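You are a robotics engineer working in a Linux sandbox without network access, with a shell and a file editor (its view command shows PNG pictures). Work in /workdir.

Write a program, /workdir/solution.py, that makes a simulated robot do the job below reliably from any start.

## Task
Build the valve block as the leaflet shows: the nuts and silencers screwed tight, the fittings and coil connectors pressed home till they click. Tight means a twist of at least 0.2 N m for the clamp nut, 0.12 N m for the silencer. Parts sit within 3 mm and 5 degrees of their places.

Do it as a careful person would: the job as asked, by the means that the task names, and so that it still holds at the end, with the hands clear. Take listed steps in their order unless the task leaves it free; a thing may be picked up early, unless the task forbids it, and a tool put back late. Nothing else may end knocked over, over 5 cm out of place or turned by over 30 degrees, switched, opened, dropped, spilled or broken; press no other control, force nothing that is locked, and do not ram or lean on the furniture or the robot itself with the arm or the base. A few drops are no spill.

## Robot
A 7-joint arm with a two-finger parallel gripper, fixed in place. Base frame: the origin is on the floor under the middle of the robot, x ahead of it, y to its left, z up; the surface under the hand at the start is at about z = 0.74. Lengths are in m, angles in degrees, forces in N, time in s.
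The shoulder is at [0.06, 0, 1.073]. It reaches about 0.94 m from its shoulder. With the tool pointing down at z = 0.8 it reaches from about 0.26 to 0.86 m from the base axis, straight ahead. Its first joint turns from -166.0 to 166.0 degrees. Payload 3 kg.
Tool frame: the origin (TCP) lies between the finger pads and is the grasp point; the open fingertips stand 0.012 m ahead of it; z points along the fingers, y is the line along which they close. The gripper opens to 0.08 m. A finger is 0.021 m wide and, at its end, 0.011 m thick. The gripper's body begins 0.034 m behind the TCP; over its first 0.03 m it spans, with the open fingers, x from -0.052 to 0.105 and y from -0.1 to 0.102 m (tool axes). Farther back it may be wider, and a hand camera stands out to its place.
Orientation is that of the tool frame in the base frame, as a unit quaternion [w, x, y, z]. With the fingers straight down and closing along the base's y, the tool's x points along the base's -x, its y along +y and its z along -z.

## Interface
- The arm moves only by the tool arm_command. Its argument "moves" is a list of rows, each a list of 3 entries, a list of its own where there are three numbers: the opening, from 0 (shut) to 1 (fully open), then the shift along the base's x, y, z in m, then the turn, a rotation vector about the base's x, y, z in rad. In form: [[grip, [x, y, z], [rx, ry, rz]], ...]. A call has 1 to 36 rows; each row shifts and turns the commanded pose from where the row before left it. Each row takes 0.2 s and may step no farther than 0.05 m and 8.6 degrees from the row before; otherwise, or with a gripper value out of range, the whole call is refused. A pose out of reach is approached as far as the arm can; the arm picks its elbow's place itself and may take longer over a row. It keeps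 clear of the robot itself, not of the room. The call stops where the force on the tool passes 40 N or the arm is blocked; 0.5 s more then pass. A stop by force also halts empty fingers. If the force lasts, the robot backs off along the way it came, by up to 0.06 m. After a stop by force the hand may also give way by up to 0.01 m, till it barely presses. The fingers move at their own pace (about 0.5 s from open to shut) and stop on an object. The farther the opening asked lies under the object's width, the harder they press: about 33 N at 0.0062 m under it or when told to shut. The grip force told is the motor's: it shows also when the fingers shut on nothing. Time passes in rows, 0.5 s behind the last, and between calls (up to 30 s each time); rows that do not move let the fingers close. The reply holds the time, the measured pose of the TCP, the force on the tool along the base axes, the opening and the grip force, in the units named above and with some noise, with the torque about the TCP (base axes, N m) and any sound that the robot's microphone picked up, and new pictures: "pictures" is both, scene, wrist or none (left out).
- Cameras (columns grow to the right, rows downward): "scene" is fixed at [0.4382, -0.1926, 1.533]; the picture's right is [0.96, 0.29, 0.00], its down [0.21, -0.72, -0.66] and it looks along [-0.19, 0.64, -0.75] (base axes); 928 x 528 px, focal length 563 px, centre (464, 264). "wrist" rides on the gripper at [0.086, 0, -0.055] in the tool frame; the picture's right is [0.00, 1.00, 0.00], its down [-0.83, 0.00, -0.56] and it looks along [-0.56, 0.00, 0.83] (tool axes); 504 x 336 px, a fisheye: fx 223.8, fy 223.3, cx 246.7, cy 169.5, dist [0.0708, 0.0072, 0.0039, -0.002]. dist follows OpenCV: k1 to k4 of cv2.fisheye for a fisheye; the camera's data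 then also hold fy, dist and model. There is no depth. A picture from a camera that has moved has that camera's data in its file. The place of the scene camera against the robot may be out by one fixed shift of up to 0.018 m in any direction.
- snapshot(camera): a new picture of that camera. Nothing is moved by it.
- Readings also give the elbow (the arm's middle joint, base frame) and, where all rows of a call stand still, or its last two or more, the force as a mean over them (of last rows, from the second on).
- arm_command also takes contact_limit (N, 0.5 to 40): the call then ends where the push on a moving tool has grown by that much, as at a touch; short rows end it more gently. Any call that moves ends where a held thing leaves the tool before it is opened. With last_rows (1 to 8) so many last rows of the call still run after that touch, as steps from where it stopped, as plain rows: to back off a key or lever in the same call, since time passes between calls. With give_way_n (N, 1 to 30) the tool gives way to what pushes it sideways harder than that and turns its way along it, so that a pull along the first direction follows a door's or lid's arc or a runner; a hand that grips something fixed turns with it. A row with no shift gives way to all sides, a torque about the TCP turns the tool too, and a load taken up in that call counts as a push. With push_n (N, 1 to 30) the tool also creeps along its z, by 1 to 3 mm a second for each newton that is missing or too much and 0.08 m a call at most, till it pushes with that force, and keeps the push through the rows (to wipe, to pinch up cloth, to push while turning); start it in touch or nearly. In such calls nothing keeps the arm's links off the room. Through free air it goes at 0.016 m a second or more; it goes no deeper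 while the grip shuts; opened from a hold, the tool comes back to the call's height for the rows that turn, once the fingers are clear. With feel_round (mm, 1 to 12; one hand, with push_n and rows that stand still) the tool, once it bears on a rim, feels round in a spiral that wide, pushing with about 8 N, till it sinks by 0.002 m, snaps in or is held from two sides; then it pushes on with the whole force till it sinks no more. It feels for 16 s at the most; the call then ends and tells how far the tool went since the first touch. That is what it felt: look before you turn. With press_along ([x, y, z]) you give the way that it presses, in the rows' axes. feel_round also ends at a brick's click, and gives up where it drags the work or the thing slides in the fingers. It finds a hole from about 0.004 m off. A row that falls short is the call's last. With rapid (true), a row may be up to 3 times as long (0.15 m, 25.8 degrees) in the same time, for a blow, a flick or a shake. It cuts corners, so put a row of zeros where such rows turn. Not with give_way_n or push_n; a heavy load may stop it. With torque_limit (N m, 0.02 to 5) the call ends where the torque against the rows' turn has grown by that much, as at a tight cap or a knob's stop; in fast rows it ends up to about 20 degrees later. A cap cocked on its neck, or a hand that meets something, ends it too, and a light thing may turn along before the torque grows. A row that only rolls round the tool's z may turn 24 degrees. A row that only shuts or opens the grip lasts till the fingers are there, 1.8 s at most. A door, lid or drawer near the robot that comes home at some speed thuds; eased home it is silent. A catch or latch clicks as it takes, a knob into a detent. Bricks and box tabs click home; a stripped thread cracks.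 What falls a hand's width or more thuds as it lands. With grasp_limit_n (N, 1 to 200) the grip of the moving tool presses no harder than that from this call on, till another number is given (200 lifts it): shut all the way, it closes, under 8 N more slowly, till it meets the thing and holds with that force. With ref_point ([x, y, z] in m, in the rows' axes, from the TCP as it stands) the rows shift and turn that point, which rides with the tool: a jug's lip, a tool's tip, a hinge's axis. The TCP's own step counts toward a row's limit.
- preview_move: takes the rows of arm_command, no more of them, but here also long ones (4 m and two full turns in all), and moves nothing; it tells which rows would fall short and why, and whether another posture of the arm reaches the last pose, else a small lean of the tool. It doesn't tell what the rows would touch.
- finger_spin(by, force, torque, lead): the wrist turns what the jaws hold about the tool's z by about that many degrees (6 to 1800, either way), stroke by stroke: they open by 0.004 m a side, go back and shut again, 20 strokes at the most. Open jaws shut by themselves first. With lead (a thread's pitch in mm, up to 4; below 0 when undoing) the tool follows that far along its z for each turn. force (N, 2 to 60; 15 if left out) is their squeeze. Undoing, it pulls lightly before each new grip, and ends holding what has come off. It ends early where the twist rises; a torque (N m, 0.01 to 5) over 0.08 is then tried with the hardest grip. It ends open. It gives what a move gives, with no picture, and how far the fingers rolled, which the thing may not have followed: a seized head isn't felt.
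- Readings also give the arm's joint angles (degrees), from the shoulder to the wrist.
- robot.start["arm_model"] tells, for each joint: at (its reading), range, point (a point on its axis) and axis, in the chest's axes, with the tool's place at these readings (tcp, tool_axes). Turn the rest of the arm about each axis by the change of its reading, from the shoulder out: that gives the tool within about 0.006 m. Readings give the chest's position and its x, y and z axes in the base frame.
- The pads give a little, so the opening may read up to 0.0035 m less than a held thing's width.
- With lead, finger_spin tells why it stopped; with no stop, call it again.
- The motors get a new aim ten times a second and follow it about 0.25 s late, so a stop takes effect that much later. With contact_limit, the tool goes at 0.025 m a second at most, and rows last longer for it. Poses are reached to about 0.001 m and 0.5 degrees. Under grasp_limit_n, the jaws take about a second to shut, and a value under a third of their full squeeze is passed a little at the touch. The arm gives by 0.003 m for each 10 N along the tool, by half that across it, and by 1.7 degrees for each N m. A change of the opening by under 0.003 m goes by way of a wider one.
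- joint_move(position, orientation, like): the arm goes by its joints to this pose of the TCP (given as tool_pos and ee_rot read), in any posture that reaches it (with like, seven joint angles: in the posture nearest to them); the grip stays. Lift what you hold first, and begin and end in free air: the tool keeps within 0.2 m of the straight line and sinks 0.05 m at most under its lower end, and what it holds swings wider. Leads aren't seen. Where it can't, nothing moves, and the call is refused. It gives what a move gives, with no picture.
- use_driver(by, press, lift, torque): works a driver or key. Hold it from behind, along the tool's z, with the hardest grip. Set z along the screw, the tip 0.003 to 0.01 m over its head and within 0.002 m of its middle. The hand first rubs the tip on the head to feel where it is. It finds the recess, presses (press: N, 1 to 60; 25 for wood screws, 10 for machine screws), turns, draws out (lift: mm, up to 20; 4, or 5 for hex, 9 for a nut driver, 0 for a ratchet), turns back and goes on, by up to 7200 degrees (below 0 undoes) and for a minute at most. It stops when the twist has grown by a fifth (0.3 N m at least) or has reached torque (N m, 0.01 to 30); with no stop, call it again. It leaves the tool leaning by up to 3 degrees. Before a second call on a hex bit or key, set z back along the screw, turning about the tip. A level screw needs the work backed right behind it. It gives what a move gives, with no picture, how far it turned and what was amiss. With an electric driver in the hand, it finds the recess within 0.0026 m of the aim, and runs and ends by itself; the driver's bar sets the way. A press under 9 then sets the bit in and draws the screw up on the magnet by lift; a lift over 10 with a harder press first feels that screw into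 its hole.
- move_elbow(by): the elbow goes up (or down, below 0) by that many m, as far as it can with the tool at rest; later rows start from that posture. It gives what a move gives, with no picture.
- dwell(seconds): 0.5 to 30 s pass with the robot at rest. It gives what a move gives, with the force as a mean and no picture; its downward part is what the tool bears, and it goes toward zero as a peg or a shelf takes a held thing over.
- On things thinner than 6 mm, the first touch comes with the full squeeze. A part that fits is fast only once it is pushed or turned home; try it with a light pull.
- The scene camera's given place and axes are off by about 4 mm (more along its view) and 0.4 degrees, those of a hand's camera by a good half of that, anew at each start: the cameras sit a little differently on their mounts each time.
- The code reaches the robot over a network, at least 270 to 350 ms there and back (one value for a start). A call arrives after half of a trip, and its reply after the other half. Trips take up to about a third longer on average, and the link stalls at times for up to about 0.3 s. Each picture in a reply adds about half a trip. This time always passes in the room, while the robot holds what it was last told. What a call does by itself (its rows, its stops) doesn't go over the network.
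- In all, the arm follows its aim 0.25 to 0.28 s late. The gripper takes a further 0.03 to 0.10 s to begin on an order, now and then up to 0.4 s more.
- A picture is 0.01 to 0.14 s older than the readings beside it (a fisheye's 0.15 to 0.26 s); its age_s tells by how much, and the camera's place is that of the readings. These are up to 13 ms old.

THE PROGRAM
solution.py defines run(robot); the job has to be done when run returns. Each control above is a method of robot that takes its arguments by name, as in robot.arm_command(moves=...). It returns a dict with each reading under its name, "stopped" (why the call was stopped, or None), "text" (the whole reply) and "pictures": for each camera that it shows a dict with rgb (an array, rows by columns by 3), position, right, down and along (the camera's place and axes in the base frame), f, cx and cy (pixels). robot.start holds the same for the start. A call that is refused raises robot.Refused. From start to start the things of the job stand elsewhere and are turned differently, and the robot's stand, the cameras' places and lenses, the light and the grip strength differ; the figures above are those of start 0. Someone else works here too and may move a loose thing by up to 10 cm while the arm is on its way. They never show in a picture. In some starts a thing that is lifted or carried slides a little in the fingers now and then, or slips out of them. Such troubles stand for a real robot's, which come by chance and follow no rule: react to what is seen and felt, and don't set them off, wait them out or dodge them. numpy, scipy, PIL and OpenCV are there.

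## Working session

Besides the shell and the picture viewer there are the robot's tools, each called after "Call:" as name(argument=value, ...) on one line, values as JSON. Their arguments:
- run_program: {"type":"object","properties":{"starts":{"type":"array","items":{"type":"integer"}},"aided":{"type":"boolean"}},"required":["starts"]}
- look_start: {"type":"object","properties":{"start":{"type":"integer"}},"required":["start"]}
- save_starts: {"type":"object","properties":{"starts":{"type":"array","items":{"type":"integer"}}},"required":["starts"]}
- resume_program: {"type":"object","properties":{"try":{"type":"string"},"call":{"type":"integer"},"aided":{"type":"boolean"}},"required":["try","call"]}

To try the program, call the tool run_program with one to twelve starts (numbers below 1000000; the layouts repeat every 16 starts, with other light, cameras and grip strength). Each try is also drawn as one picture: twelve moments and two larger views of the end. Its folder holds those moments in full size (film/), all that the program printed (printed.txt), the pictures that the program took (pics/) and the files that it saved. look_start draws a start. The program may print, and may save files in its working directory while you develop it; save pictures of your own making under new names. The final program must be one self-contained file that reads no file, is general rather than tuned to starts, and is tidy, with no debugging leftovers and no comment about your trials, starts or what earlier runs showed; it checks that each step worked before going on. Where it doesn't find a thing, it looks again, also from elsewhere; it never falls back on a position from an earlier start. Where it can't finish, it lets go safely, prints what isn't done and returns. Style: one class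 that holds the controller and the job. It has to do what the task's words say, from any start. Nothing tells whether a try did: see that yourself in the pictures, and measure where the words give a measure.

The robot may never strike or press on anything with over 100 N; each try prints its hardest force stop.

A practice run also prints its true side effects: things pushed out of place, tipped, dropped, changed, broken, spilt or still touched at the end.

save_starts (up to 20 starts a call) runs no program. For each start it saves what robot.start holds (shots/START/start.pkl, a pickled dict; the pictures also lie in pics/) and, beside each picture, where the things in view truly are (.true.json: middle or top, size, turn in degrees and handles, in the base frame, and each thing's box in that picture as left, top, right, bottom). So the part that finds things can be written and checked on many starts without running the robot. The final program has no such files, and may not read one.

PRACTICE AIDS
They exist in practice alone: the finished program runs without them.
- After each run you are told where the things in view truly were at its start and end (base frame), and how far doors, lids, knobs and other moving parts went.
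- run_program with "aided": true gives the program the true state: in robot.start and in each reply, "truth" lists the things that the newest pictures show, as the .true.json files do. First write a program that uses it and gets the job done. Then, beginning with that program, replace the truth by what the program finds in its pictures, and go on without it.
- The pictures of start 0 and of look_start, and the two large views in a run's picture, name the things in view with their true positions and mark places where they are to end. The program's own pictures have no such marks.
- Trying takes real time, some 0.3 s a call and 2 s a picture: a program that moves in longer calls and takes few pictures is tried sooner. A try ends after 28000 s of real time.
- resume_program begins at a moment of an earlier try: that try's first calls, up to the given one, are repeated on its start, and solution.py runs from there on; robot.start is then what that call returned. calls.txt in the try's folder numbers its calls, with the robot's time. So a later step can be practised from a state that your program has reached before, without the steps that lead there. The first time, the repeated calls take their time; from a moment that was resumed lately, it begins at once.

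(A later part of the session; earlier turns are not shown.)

Call:
run_program(starts=[0,1,2,3,4,5,6,7], aided=true)

```text
start 0: the program ran to its end; ended at 88 s after 60 calls; force stops 0; side effects: none; picture: runs/016_start0/film.png
truly, at the start (base frame, m): solenoid valve middle [0.059, 0.563, 0.763], turned -137.0 degrees; solenoid valve middle [0.289, 0.651, 0.763], turned -25.0 degrees; blanking block middle [0.134, 0.532, 0.753], turned 48.0 degrees; solenoid valve middle [0.296, 0.755, 0.763], turned 102.0 degrees; clamp bar middle [0.375, 0.438, 0.757], turned -45.0 degrees; clamp nut middle [0.355, 0.595, 0.748], turned -15.0 degrees; clamp nut middle [0.551, 0.291, 0.748], turned 16.0 degrees; silencer middle [0.341, 0.41, 0.763], turned 138.0 degrees; silencer middle [0.396, 0.111, 0.763], turned -16.0 degrees; push-in fitting middle [0.37, 0.375, 0.756], turned 2.0 degrees; push-in fitting middle [0.45, 0.483, 0.756], turned 162.0 degrees; push-in fitting middle [0.652, 0.31, 0.756], turned -89.0 degrees; coil connector middle [0.168, 0.602, 0.753], turned 86.0 degrees; coil connector middle [0.403, 0.525, 0.753], turned 136.0 degrees; coil connector middle [0.095, 0.642, 0.753], turned -123.0 degrees; valve manifold middle [0.265, 0.357, 0.78], turned -45.0 degrees
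truly, at the end (base frame, m): solenoid valve middle [0.059, 0.563, 0.763], turned -137.0 degrees; solenoid valve middle [0.289, 0.651, 0.763], turned -25.0 degrees; blanking block middle [0.134, 0.532, 0.753], turned 48.0 degrees; solenoid valve middle [0.296, 0.755, 0.763], turned 102.0 degrees; clamp bar middle [0.375, 0.438, 0.757], turned -45.0 degrees; clamp nut middle [0.355, 0.595, 0.748], turned -15.0 degrees; clamp nut middle [0.554, 0.328, 0.748], turned 13.0 degrees; silencer middle [0.341, 0.41, 0.763], turned 138.0 degrees; silencer middle [0.396, 0.111, 0.763], turned -16.0 degrees; push-in fitting middle [0.37, 0.375, 0.756], turned 2.0 degrees; push-in fitting middle [0.45, 0.483, 0.756], turned 162.0 degrees; push-in fitting middle [0.652, 0.31, 0.756], turned -89.0 degrees; coil connector middle [0.168, 0.602, 0.753], turned 86.0 degrees; coil connector middle [0.403, 0.525, 0.753], turned 136.0 degrees; coil connector middle [0.095, 0.642, 0.753], turned -123.0 degrees; parts holder middle [0.456, 0.201, 0.748], turned -45.0 degrees
[65.4, -11.5, -7.1, 134.7, -1.6, 56.9, 59.3]
drop clamp nut [0.551, 0.291, 0.748] 820.5

start 1: the program ran to its end; ended at 129 s after 87 calls; force stops 0; side effects: none; picture: runs/016_start1/film.png
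truly, at the start (base frame, m): solenoid valve middle [0.342, 0.744, 0.763], turned 51.0 degrees; solenoid valve middle [0.204, 0.577, 0.763], turned -53.0 degrees; blanking block middle [0.266, 0.65, 0.753], turned -74.0 degrees; solenoid valve middle [0.151, 0.484, 0.763], turned 119.0 degrees; clamp bar middle [0.447, 0.395, 0.754], turned 148.0 degrees; clamp nut middle [0.583, 0.307, 0.748], turned -152.0 degrees; clamp nut middle [0.321, 0.228, 0.748], turned 152.0 degrees; silencer middle [0.589, 0.135, 0.752], turned 41.0 degrees; silencer middle [0.619, 0.257, 0.763], turned 42.0 degrees; push-in fitting middle [0.468, 0.088, 0.756], turned 62.0 degrees; push-in fitting middle [0.356, 0.521, 0.756], turned -77.0 degrees; push-in fitting middle [0.566, 0.358, 0.756], turned -168.0 degrees; coil connector middle [0.078, 0.535, 0.753], turned 62.0 degrees; coil connector middle [0.141, 0.594, 0.753], turned 49.0 degrees; coil connector middle [0.369, 0.59, 0.753], turned -51.0 degrees
truly, at the end (base frame, m): solenoid valve middle [0.342, 0.744, 0.763], turned 51.0 degrees; solenoid valve middle [0.204, 0.577, 0.763], turned -53.0 degrees; blanking block middle [0.266, 0.65, 0.753], turned -74.0 degrees; solenoid valve middle [0.151, 0.484, 0.763], turned 119.0 degrees; clamp bar middle [0.447, 0.396, 0.754], turned 148.0 degrees; clamp nut middle [0.55, 0.329, 0.748], turned -87.0 degrees; clamp nut middle [0.321, 0.228, 0.748], turned 152.0 degrees; silencer middle [0.589, 0.135, 0.752], turned 41.0 degrees; silencer middle [0.611, 0.205, 0.753], turned -6.0 degrees; push-in fitting middle [0.468, 0.088, 0.756], turned 62.0 degrees; push-in fitting middle [0.356, 0.521, 0.756], turned -77.0 degrees; push-in fitting middle [0.566, 0.358, 0.756], turned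 -168.0 degrees; coil connector middle [0.078, 0.535, 0.753], turned 62.0 degrees; coil connector middle [0.141, 0.594, 0.753], turned 49.0 degrees; coil connector middle [0.203, 0.504, 0.751], turned 30.0 degrees; parts holder middle [0.511, 0.185, 0.748], turned -48.0 degrees
[3.3, 99.0, 127.2, 143.7, -63.6, 118.4, -209.1]
## joint_move {} t: 5.4 | tool_pos: [0.0205, 0.34, 0.962] | force: [0.1, -0.8, 0.1] | torque: [-0.02, 0.02, 0.0] | width: 0.0801 | grasp_force: 0.2 | the wrist leant on something, up to 43 N | hardest press of base, trunk or arm so far: 42 N | stopped: the arm was blocked (hand on something outside); the commanded pose is now the measured one
drop silencer [0.619, 0.257, 0.763] 836.0999999999999
drop coil connector [0.369, 0.59, 0.753] 841.8
## arm_command {'contact_limit': 4} t: 95.5 | tool_pos: [0.1517, 0.4845, 0.7738] | force: [-0.5, 0.6, 0.1] | torque: [0.0, -0.03, 0.01] | width: 0.0749 | grasp_force: 0.1 | hardest press of base, trunk or arm so far: 42 N | stopped in row 5: TOUCH
drop clamp nut [0.583, 0.307, 0.748] 844.9

start 2: the program ran to its end; ended at 123 s after 93 calls; force stops 0; side effects: vb fitting on the floor; picture: runs/016_start2/film.png
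truly, at the start (base frame, m): solenoid valve middle [0.255, 0.483, 0.763], turned -141.0 degrees; solenoid valve middle [0.255, 0.649, 0.763], turned -40.0 degrees; blanking block middle [0.195, 0.421, 0.753], turned 15.0 degrees; solenoid valve middle [0.355, 0.522, 0.763], turned -69.0 degrees; clamp bar middle [0.426, 0.382, 0.757], turned 145.0 degrees; clamp nut middle [0.611, 0.093, 0.748], turned 28.0 degrees; clamp nut middle [0.35, 0.124, 0.748], turned -99.0 degrees; silencer middle [0.596, 0.327, 0.763], turned 80.0 degrees; silencer middle [0.564, 0.267, 0.763], turned 131.0 degrees; push-in fitting middle [0.64, 0.203, 0.756], turned -110.0 degrees; push-in fitting middle [0.481, 0.456, 0.756], turned -131.0 degrees; push-in fitting middle [0.594, 0.243, 0.756], turned -153.0 degrees; coil connector middle [0.499, 0.404, 0.753], turned 71.0 degrees; coil connector middle [0.224, 0.534, 0.753], turned -142.0 degrees; coil connector middle [0.441, 0.497, 0.753], turned 11.0 degrees; valve manifold middle [0.336, 0.286, 0.78], turned -45.0 degrees
truly, at the end (base frame, m): solenoid valve middle [0.222, 0.47, 0.751], turned 5.0 degrees; solenoid valve middle [0.255, 0.649, 0.763], turned -40.0 degrees; blanking block middle [0.195, 0.421, 0.753], turned 15.0 degrees; solenoid valve middle [0.23, 0.576, 0.751], turned 131.0 degrees; clamp bar middle [0.426, 0.382, 0.757], turned 145.0 degrees; clamp nut middle [0.611, 0.093, 0.748], turned 28.0 degrees; clamp nut middle [0.35, 0.124, 0.748], turned -99.0 degrees; silencer middle [0.596, 0.327, 0.763], turned 80.0 degrees; silencer middle [0.564, 0.267, 0.763], turned 131.0 degrees; push-in fitting middle [0.481, 0.456, 0.756], turned -131.0 degrees; push-in fitting middle [0.594, 0.243, 0.756], turned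 -153.0 degrees; coil connector middle [0.463, 0.404, 0.751], turned -150.0 degrees; coil connector middle [0.22, 0.519, 0.753], turned -145.0 degrees; coil connector middle [0.441, 0.497, 0.753], turned 11.0 degrees; parts holder middle [0.527, 0.131, 0.748], turned -45.0 degrees; valve manifold middle [0.336, 0.286, 0.78], turned -45.0 degrees
[58.8, -14.7, -12.5, 137.6, -3.6, 56.9, 48.7]
drop solenoid valve [0.355, 0.522, 0.763] 848.0999999999999
drop solenoid valve [0.255, 0.483, 0.763] 848.6
drop coil connector [0.499, 0.404, 0.753] 819.3000000000001
drop push-in fitting [0.64, 0.203, 0.756] 852.1

start 3: the program ran to its end; ended at 120 s after 87 calls; force stops 0; side effects: vb fitting on the floor; picture: runs/016_start3/film.png
truly, at the start (base frame, m): solenoid valve middle [0.205, 0.568, 0.763], turned 164.0 degrees; solenoid valve middle [0.178, 0.487, 0.763], turned -52.0 degrees; blanking block middle [0.255, 0.665, 0.753], turned 134.0 degrees; solenoid valve middle [0.255, 0.538, 0.763], turned -30.0 degrees; clamp bar middle [0.448, 0.462, 0.757], turned -43.0 degrees; clamp nut middle [0.601, 0.434, 0.748], turned 11.0 degrees; clamp nut middle [0.668, 0.232, 0.748], turned -126.0 degrees; silencer middle [0.596, 0.343, 0.763], turned 143.0 degrees; silencer middle [0.551, 0.365, 0.763], turned 130.0 degrees; push-in fitting middle [0.785, 0.491, 0.756], turned -150.0 degrees; push-in fitting middle [0.661, 0.344, 0.756], turned 158.0 degrees; push-in fitting middle [0.512, 0.145, 0.756], turned 98.0 degrees; coil connector middle [0.389, 0.58, 0.753], turned -79.0 degrees; coil connector middle [0.511, 0.556, 0.753], turned -8.0 degrees; coil connector middle [0.13, 0.59, 0.753], turned -89.0 degrees
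truly, at the end (base frame, m): solenoid valve middle [0.205, 0.568, 0.763], turned 164.0 degrees; solenoid valve middle [0.178, 0.487, 0.763], turned -52.0 degrees; blanking block middle [0.255, 0.665, 0.753], turned 134.0 degrees; solenoid valve middle [0.255, 0.538, 0.763], turned -30.0 degrees; clamp bar middle [0.448, 0.462, 0.757], turned -43.0 degrees; clamp nut middle [0.572, 0.439, 0.754], turned 77.0 degrees; clamp nut middle [0.668, 0.232, 0.748], turned -126.0 degrees; silencer middle [0.596, 0.343, 0.763], turned 143.0 degrees; silencer middle [0.551, 0.365, 0.763], turned 130.0 degrees; push-in fitting middle [0.785, 0.491, 0.756], turned -150.0 degrees; push-in fitting middle [0.227, -0.127, 0.007], turned -148.0 degrees; push-in fitting middle [0.512, 0.145, 0.756], turned 98.0 degrees; coil connector middle [0.288, 0.58, 0.751], turned 109.0 degrees; coil connector middle [0.511, 0.556, 0.753], turned -8.0 degrees; coil connector middle [0.13, 0.59, 0.753], turned -89.0 degrees; parts holder middle [0.562, 0.237, 0.748], turned -45.0 degrees
[35.4, 3.6, 15.6, 117.5, -1.0, 59.2, 51.5]
## arm_command {'contact_limit': 4} t: 60.1 | tool_pos: [0.5964, 0.3432, 0.7688] | force: [0.1, 0.2, -0.4] | torque: [-0.01, 0.03, 0.03] | width: 0.045 | grasp_force: 0.2 | stopped in row 6: TOUCH
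drop clamp nut [0.601, 0.434, 0.748] 834.3000000000001
drop push-in fitting [0.661, 0.344, 0.756] 854.8
drop coil connector [0.389, 0.58, 0.753] 847.0999999999999

start 4: the program ran to its end; ended at 101 s after 71 calls; force stops 0; side effects: none; picture: runs/016_start4/film.png
truly, at the start (base frame, m): solenoid valve middle [0.357, 0.735, 0.763], turned -65.0 degrees; solenoid valve middle [0.202, 0.55, 0.763], turned 106.0 degrees; blanking block middle [0.227, 0.63, 0.753], turned 0.0 degrees; solenoid valve middle [0.311, 0.668, 0.763], turned 23.0 degrees; clamp bar middle [0.4, 0.469, 0.756], turned 123.0 degrees; clamp nut middle [0.544, 0.327, 0.748], turned -36.0 degrees; clamp nut middle [0.617, 0.329, 0.748], turned -145.0 degrees; silencer middle [0.589, 0.289, 0.763], turned 139.0 degrees; silencer middle [0.683, 0.327, 0.763], turned 68.0 degrees; push-in fitting middle [0.55, 0.447, 0.756], turned -148.0 degrees; push-in fitting middle [0.636, 0.23, 0.756], turned 157.0 degrees; push-in fitting middle [0.481, 0.334, 0.756], turned 131.0 degrees; coil connector middle [0.419, 0.552, 0.753], turned -56.0 degrees; coil connector middle [0.155, 0.479, 0.753], turned 39.0 degrees; coil connector middle [0.484, 0.514, 0.753], turned -178.0 degrees; parts holder middle [0.527, 0.201, 0.748], turned -45.0 degrees
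truly, at the end (base frame, m): solenoid valve middle [0.357, 0.735, 0.763], turned -65.0 degrees; solenoid valve middle [0.202, 0.55, 0.763], turned 106.0 degrees; blanking block middle [0.227, 0.63, 0.753], turned 0.0 degrees; solenoid valve middle [0.311, 0.668, 0.763], turned 23.0 degrees; clamp bar middle [0.4, 0.469, 0.756], turned 123.0 degrees; clamp nut middle [0.521, 0.34, 0.748], turned -6.0 degrees; clamp nut middle [0.548, 0.323, 0.754], turned 110.0 degrees; silencer middle [0.59, 0.289, 0.763], turned 127.0 degrees; silencer middle [0.683, 0.327, 0.763], turned 68.0 degrees; push-in fitting middle [0.55, 0.447, 0.756], turned -148.0 degrees; push-in fitting middle [0.636, 0.23, 0.756], turned 157.0 degrees; push-in fitting middle [0.481, 0.334, 0.756], turned 131.0 degrees; coil connector middle [0.419, 0.552, 0.753], turned -56.0 degrees; coil connector middle [0.155, 0.479, 0.753], turned 39.0 degrees; coil connector middle [0.484, 0.514, 0.753], turned -178.0 degrees; parts holder middle [0.527, 0.201, 0.748], turned -45.0 degrees
[43.4, -5.0, 7.9, 127.8, 0.8, 57.2, 50.9]
drop clamp nut [0.544, 0.327, 0.748] 814.6
drop clamp nut [0.617, 0.329, 0.748] 827.2

start 5: the program ran to its end; ended at 131 s after 93 calls; force stops 0; side effects: vb fitting on the floor; picture: runs/016_start5/film.png
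truly, at the start (base frame, m): solenoid valve middle [0.195, 0.589, 0.763], turned -37.0 degrees; solenoid valve middle [0.136, 0.654, 0.763], turned 5.0 degrees; blanking block middle [0.464, 0.581, 0.753], turned 95.0 degrees; solenoid valve middle [0.143, 0.536, 0.763], turned -101.0 degrees; clamp bar middle [0.402, 0.517, 0.757], turned -51.0 degrees; clamp nut middle [0.499, 0.513, 0.748], turned -170.0 degrees; clamp nut middle [0.656, 0.311, 0.748], turned 24.0 degrees; silencer middle [0.552, 0.184, 0.752], turned 82.0 degrees; silencer middle [0.64, 0.421, 0.763], turned 72.0 degrees; push-in fitting middle [0.582, 0.39, 0.756], turned 113.0 degrees; push-in fitting middle [0.54, 0.372, 0.756], turned -61.0 degrees; push-in fitting middle [0.337, 0.293, 0.756], turned -57.0 degrees; coil connector middle [0.383, 0.731, 0.753], turned 102.0 degrees; coil connector middle [0.365, 0.666, 0.753], turned 124.0 degrees; coil connector middle [0.283, 0.622, 0.753], turned -118.0 degrees; valve manifold middle [0.336, 0.428, 0.78], turned -45.0 degrees
truly, at the end (base frame, m): solenoid valve middle [0.195, 0.589, 0.763], turned -37.0 degrees; solenoid valve middle [0.136, 0.654, 0.763], turned 5.0 degrees; blanking block middle [0.464, 0.581, 0.753], turned 95.0 degrees; solenoid valve middle [0.143, 0.536, 0.763], turned -101.0 degrees; clamp bar middle [0.401, 0.517, 0.757], turned -51.0 degrees; clamp nut middle [0.481, 0.473, 0.753], turned 109.0 degrees; clamp nut middle [0.656, 0.311, 0.748], turned 24.0 degrees; silencer middle [0.552, 0.184, 0.752], turned 82.0 degrees; silencer middle [0.64, 0.421, 0.763], turned 72.0 degrees; push-in fitting middle [-0.032, 0.554, 0.007], turned 131.0 degrees; push-in fitting middle [0.582, 0.34, 0.747], turned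 -2.0 degrees; push-in fitting middle [0.337, 0.293, 0.756], turned -57.0 degrees; coil connector middle [0.383, 0.731, 0.753], turned 102.0 degrees; coil connector middle [0.256, 0.777, 0.751], turned -118.0 degrees; coil connector middle [0.283, 0.622, 0.753], turned -118.0 degrees; parts holder middle [0.495, 0.267, 0.748], turned -36.0 degrees
[60.6, 4.7, -4.9, 115.9, 0.6, 59.5, 55.4]
drop clamp nut [0.499, 0.513, 0.748] 820.1
drop coil connector [0.365, 0.666, 0.753] 839.1999999999999
drop push-in fitting [0.582, 0.39, 0.756] 852.8
drop push-in fitting [0.54, 0.372, 0.756] 845.6

start 6: the program ran to its end; ended at 97 s after 71 calls; force stops 0; side effects: none; picture: runs/016_start6/film.png
truly, at the start (base frame, m): solenoid valve middle [0.702, 0.445, 0.763], turned 7.0 degrees; solenoid valve middle [0.577, 0.382, 0.763], turned -167.0 degrees; blanking block middle [0.79, 0.261, 0.753], turned -98.0 degrees; solenoid valve middle [0.725, 0.31, 0.763], turned -18.0 degrees; clamp bar middle [0.694, 0.154, 0.745], turned -89.0 degrees; clamp nut middle [0.813, 0.047, 0.748], turned 73.0 degrees; clamp nut middle [0.792, -0.097, 0.748], turned 99.0 degrees; silencer middle [0.722, -0.065, 0.763], turned -2.0 degrees; silencer middle [0.597, -0.163, 0.763], turned -82.0 degrees; push-in fitting middle [0.502, -0.153, 0.756], turned 116.0 degrees; push-in fitting middle [0.509, -0.011, 0.756], turned -90.0 degrees; push-in fitting middle [0.508, 0.088, 0.756], turned 78.0 degrees; coil connector middle [0.787, 0.193, 0.753], turned 44.0 degrees; coil connector middle [0.771, 0.372, 0.753], turned 114.0 degrees; coil connector middle [0.816, 0.411, 0.753], turned 42.0 degrees; valve manifold middle [0.59, 0.165, 0.78], turned -90.0 degrees
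truly, at the end (base frame, m): solenoid valve middle [0.702, 0.445, 0.763], turned 7.0 degrees; solenoid valve middle [0.577, 0.382, 0.763], turned -167.0 degrees; blanking block middle [0.79, 0.261, 0.753], turned -98.0 degrees; solenoid valve middle [0.69, 0.28, 0.758], turned -55.0 degrees; clamp bar middle [0.694, 0.154, 0.745], turned -89.0 degrees; clamp nut middle [0.813, 0.047, 0.748], turned 73.0 degrees; clamp nut middle [0.792, -0.097, 0.748], turned 99.0 degrees; silencer middle [0.724, -0.065, 0.752], turned 106.0 degrees; silencer middle [0.597, -0.163, 0.763], turned -82.0 degrees; push-in fitting middle [0.502, -0.153, 0.756], turned 116.0 degrees; push-in fitting middle [0.509, -0.011, 0.756], turned -90.0 degrees; push-in fitting middle [0.508, 0.088, 0.756], turned 78.0 degrees; coil connector middle [0.787, 0.193, 0.753], turned 44.0 degrees; coil connector middle [0.771, 0.372, 0.753], turned 114.0 degrees; coil connector middle [0.816, 0.411, 0.753], turned 42.0 degrees; parts holder middle [0.615, -0.08, 0.748], turned -90.0 degrees
[20.3, 12.2, -5.1, 105.8, 1.3, 62.1, 14.7]
drop solenoid valve [0.725, 0.31, 0.763] 830.9
drop silencer [0.722, -0.065, 0.763] 829.2

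start 7: the program ran to its end; ended at 114 s after 80 calls; force stops 0; side effects: vb fitting on the floor; picture: runs/016_start7/film.png
truly, at the start (base frame, m): solenoid valve middle [0.155, 0.612, 0.763], turned 72.0 degrees; solenoid valve middle [0.275, 0.674, 0.763], turned -11.0 degrees; blanking block middle [0.188, 0.705, 0.753], turned -26.0 degrees; solenoid valve middle [0.066, 0.609, 0.763], turned 15.0 degrees; clamp bar middle [0.408, 0.456, 0.757], turned 138.0 degrees; clamp nut middle [0.51, 0.476, 0.748], turned -88.0 degrees; clamp nut middle [0.352, 0.654, 0.748], turned -59.0 degrees; silencer middle [0.45, 0.582, 0.763], turned -46.0 degrees; silencer middle [0.315, 0.249, 0.763], turned -158.0 degrees; push-in fitting middle [0.476, 0.515, 0.756], turned 77.0 degrees; push-in fitting middle [0.45, 0.16, 0.762], turned 25.0 degrees; push-in fitting middle [0.517, 0.347, 0.756], turned 45.0 degrees; coil connector middle [0.233, 0.587, 0.753], turned 99.0 degrees; coil connector middle [0.008, 0.58, 0.753], turned 159.0 degrees; coil connector middle [0.202, 0.807, 0.753], turned 146.0 degrees; valve manifold middle [0.265, 0.428, 0.78], turned -45.0 degrees
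truly, at the end (base frame, m): solenoid valve middle [0.109, 0.643, 0.751], turned 151.0 degrees; solenoid valve middle [0.192, 0.655, 0.751], turned 123.0 degrees; blanking block middle [0.182, 0.709, 0.753], turned -33.0 degrees; solenoid valve middle [0.066, 0.609, 0.763], turned 15.0 degrees; clamp bar middle [0.408, 0.456, 0.757], turned 138.0 degrees; clamp nut middle [0.51, 0.476, 0.748], turned -88.0 degrees; clamp nut middle [0.352, 0.654, 0.748], turned -59.0 degrees; silencer middle [0.45, 0.582, 0.763], turned -46.0 degrees; silencer middle [0.315, 0.249, 0.763], turned -158.0 degrees; push-in fitting middle [0.476, 0.515, 0.756], turned 77.0 degrees; push-in fitting middle [0.45, 0.16, 0.762], turned 25.0 degrees; coil connector middle [0.233, 0.587, 0.753], turned 99.0 degrees; coil connector middle [0.008, 0.58, 0.753], turned 159.0 degrees; coil connector middle [0.202, 0.807, 0.753], turned 146.0 degrees; parts holder middle [0.464, 0.244, 0.748], turned -46.0 degrees; valve manifold middle [0.265, 0.428, 0.78], turned -45.0 degrees
[59.2, -1.7, 3.2, 123.8, 0.0, 58.0, 62.4]
skip C4
drop push-in fitting [0.517, 0.347, 0.756] 855.0
drop solenoid valve [0.275, 0.674, 0.763] 849.9
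drop solenoid valve [0.155, 0.612, 0.763] 838.0999999999999
```

```bash
cd /workdir; ls; ls dev runs; cat dev/core.py
```

```text
dev
m.py
pics
runs
shots
solution.py
start0
dev:
base.py
cam.py
core.py
e1.py
e2.py
e3.py
e4.py
fit0.py
layouts.pkl
layouts.py
sheet.py
x0.pkl
x1.pkl

runs:
003_start11
004_start0
005_start0
006_start1
008_start17
009_start17
010_start17
011_start15
012_start15
012_start31
012_start47
012_start63
013_start15
013_start31
014_start15
014_start47
014_start63
014_start79
014_start95
015_start15
015_start63
015_start79
015_start95
016_start0
016_start1
016_start2
016_start3
016_start4
016_start5
016_start6
016_start7
import numpy as np, pickle, time, os, cv2
from scipy.spatial.transform import Rotation
X, Y, Z = np.eye(3)
def shift(x=0.0, y=0.0, z=0.0):
    pose = np.eye(4); pose[:3, 3] = x, y, z
    return pose
def turn(axis, degrees):
    pose = np.eye(4); pose[:3, :3] = Rotation.from_rotvec(np.multiply(axis, degrees), degrees=True).as_matrix()
    return pose
def apply(pose, points):
    return points @ pose[:3, :3].T + pose[:3, 3]
inv = np.linalg.inv
DOWN = np.diag([-1.0, 1, -1, 1])
def down(x, y, z, yaw, tilt=0):
    return shift(x, y, z) @ turn(Z, yaw) @ DOWN @ turn(Y, tilt)

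class Core:
    def __init__(self, robot):
        self.robot = robot
        self.now = robot.start
        self.aim = self.tool
        self.opening = self.now['width'] * 1000
        model = robot.start['arm_model']
        chest = np.array(robot.start['chest position']) * 1000
        self.rest = np.array(model['at']); self.limits = np.array(model['range'])
        self.pivots = np.array(model['point']) * 1000 + chest
        self.axes = np.array(model['axis']); self.axes /= np.linalg.norm(self.axes, axis=1, keepdims=True)
        self.rest_tool = self.tool
        self.shots = []; self.truth = robot.start.get('truth'); self.loud = False
    @property
    def tool(self):
        pose = shift(*np.multiply(self.now['tool_pos'], 1000))
        pose[:3, :3] = Rotation.from_quat(self.now['ee_rot'], scalar_first=True).as_matrix()
        return pose
    def links(self, q):
        pose = np.tile(np.eye(4), (len(q), 1, 1)); out = []
        for j in range(7):
            step = np.tile(np.eye(4), (len(q), 1, 1))
            step[:, :3, :3] = Rotation.from_rotvec(np.outer(q[:, j] - self.rest[j], self.axes[j]), degrees=True).as_matrix()
            step[:, :3, 3] = self.pivots[j] - step[:, :3, :3] @ self.pivots[j]
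            pose = pose @ step; out.append(pose)
        return np.stack(out, 1)
    def posture(self, poses):
        poses = np.reshape(poses, (-1, 4, 4))
        wrist = poses[:, :3, 3] - 200 * poses[:, :3, 2] - self.pivots[0]
        azimuth = np.degrees(np.arctan2(wrist[:, 1], wrist[:, 0]))
        yaw = np.degrees(np.arctan2(poses[:, 1, 1] * 0 - poses[:, 0, 1] - poses[:, 1, 0], poses[:, 1, 1] - poses[:, 0, 0]))
        q = np.tile([0.0, 15, 0, 120, 0, 45, 0], (len(poses), 1)); q[:, 0] = azimuth; q[:, 6] = azimuth - yaw
        free = [0, 1, 3, 4, 5, 6]
        for _ in range(25):
            links = self.links(q); tool = links[:, 6] @ self.rest_tool
            miss = np.c_[poses[:, :3, 3] - tool[:, :3, 3], 300 * Rotation.from_matrix(poses[:, :3, :3] @ tool[:, :3, :3].transpose(0, 2, 1)).as_rotvec()]
            axes = np.einsum('njab,jb->nja', links[..., :3, :3], self.axes)
            pivots = np.einsum('njab,jb->nja', links[..., :3, :3], self.pivots) + links[..., :3, 3]
            J = np.concatenate([np.cross(axes, tool[:, None, :3, 3] - pivots), 300 * axes], 2)[:, free]
            step = np.linalg.solve(J @ J.transpose(0, 2, 1) + 100 * np.eye(6), J @ miss[..., None])[..., 0]
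            q[:, free] += np.degrees(step / np.maximum(1, abs(step).max(1, keepdims=True) / 0.4))
            q[:, :6] = q[:, :6].clip(*self.limits[:6].T)
        middle = self.limits[6].mean()
        q[:, 6] = (q[:, 6] - middle + 180) % 360 - 180 + middle
        return q, np.linalg.norm(miss, axis=1) < 1
    def call(self, name, say=False, **args):
        reply = getattr(self.robot, name)(**args)
        if 'tool_pos' in reply: self.now = reply
        if reply.get('truth'): self.truth = reply['truth']
        if say or self.loud or reply.get('stopped'):
            print('##', name, {a: b for a, b in args.items() if a not in ('moves', 'position', 'orientation', 'like')}, ' | '.join(l.replace("the force on the tool changed by as much as was asked; the commanded pose now lies on the row's line, as far along as the tool got", 'TOUCH') for l in reply['text'].split('\n') if not l.startswith(('chest', 'elbow', 'pictures', 'joints allow', 'stops so', 'joint angles', 'ee_rot'))))
        return reply
    def follow(self, poses, **limits):
        for first in range(0, len(poses), 36):
            begin = self.aim; rows = []
            for pose in poses[first:first + 36]:
                rows.append([float(np.clip(self.opening / 80, 0, 1)), ((pose[:3, 3] - self.aim[:3, 3]) / 1000).tolist(), Rotation.from_matrix(pose[:3, :3] @ self.aim[:3, :3].T).as_rotvec().tolist()])
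                self.aim = pose
            reply = self.call('arm_command', moves=rows, **limits)
            if reply['stopped'] or 'push_n' in limits:
                if 'contact_limit' in limits or 'push_n' in limits:
                    way = self.aim[:3, 3] - begin[:3, 3] if 'contact_limit' in limits else self.aim[:3, 2]
                    way = way / np.linalg.norm(way)
                    self.aim = shift(*way * (way @ (self.tool[:3, 3] - self.aim[:3, 3]))) @ self.aim
                    if 'torque_limit' in limits: self.aim[:3, :3] = self.tool[:3, :3]
                else: self.aim = self.tool
            if reply['stopped']: break
        return reply
    def glide(self, goal, speed=150, rate=40, **limits):
        spin = Rotation.from_matrix(goal[:3, :3] @ self.aim[:3, :3].T).as_rotvec(degrees=True)
        way = goal[:3, 3] - self.aim[:3, 3]
        n = int(np.ceil(max(np.linalg.norm(way) / speed, np.linalg.norm(spin) / rate, 0.01) / 0.2))
        poses = []
        for s in np.arange(1, n + 1) / n:
            pose = turn(spin, s) @ self.aim; pose[:3, 3] = self.aim[:3, 3] + s * way; poses.append(pose)
        return self.follow(poses, **limits)
    def travel(self, goal, **k):
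        q, ok = self.posture([self.aim, goal]); way = goal[:3, 3] - self.aim[:3, 3]
        n = int(np.ceil(max(np.linalg.norm(way) / 28, abs(q[1] - q[0]).max() / 5, abs((q[1] - q[0])[0] - (q[1] - q[0])[6]) / 5, 1)))
        s = (1 - np.cos(np.pi * np.arange(1, n + 1) / n)) / 2
        poses = self.links(q[0] + s[:, None] * (q[1] - q[0]))[:, 6] @ self.rest_tool
        poses[:, :3, 3] = self.aim[:3, 3] + s[:, None] * way; poses[-1] = goal
        return self.follow(list(poses), **k)
    def swing(self, goal):
        q, ok = self.posture(goal); assert ok[0]
        r = self.call('joint_move', position=(goal[:3, 3] / 1000).tolist(), orientation=Rotation.from_matrix(goal[:3, :3]).as_quat(scalar_first=True).tolist(), like=q[0].tolist())
        self.aim = self.tool if r['stopped'] else goal
        return r
    def grip(self, mm, rows=1, **k):
        self.opening = mm
        return self.follow([self.aim] * rows, **k)
    def snap(self, tag, cam='wrist'):
        r = self.call('snapshot', camera=cam); pic = dict(r['pictures'][cam])
        pic.update(tag=tag, cam=cam, tool=self.tool, width=self.now['width'], truth=r.get('truth'), q=self.now['joint angles'], t=self.now['t'])
        self.shots.append(pic); return pic
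    def save(self): pickle.dump(self.shots, open('shots.pkl', 'wb'))
    def things(self, name): return [t for t in self.truth if t['name'] == name]
    def err(self): return (self.tool[:3, 3] - self.aim[:3, 3]).round(1)
    def tell(self, name):
        self.snap(name); print('   ', name, [(t['centre'], t['yaw'], t['tilt']) for t in self.things(name) if np.linalg.norm(np.multiply(t['centre'][:2], 1000) - self.tool[:2, 3]) < 30])
    def up(self, z, **k): return self.glide(shift(z=z - self.aim[2, 3]) @ self.aim, **k)
```

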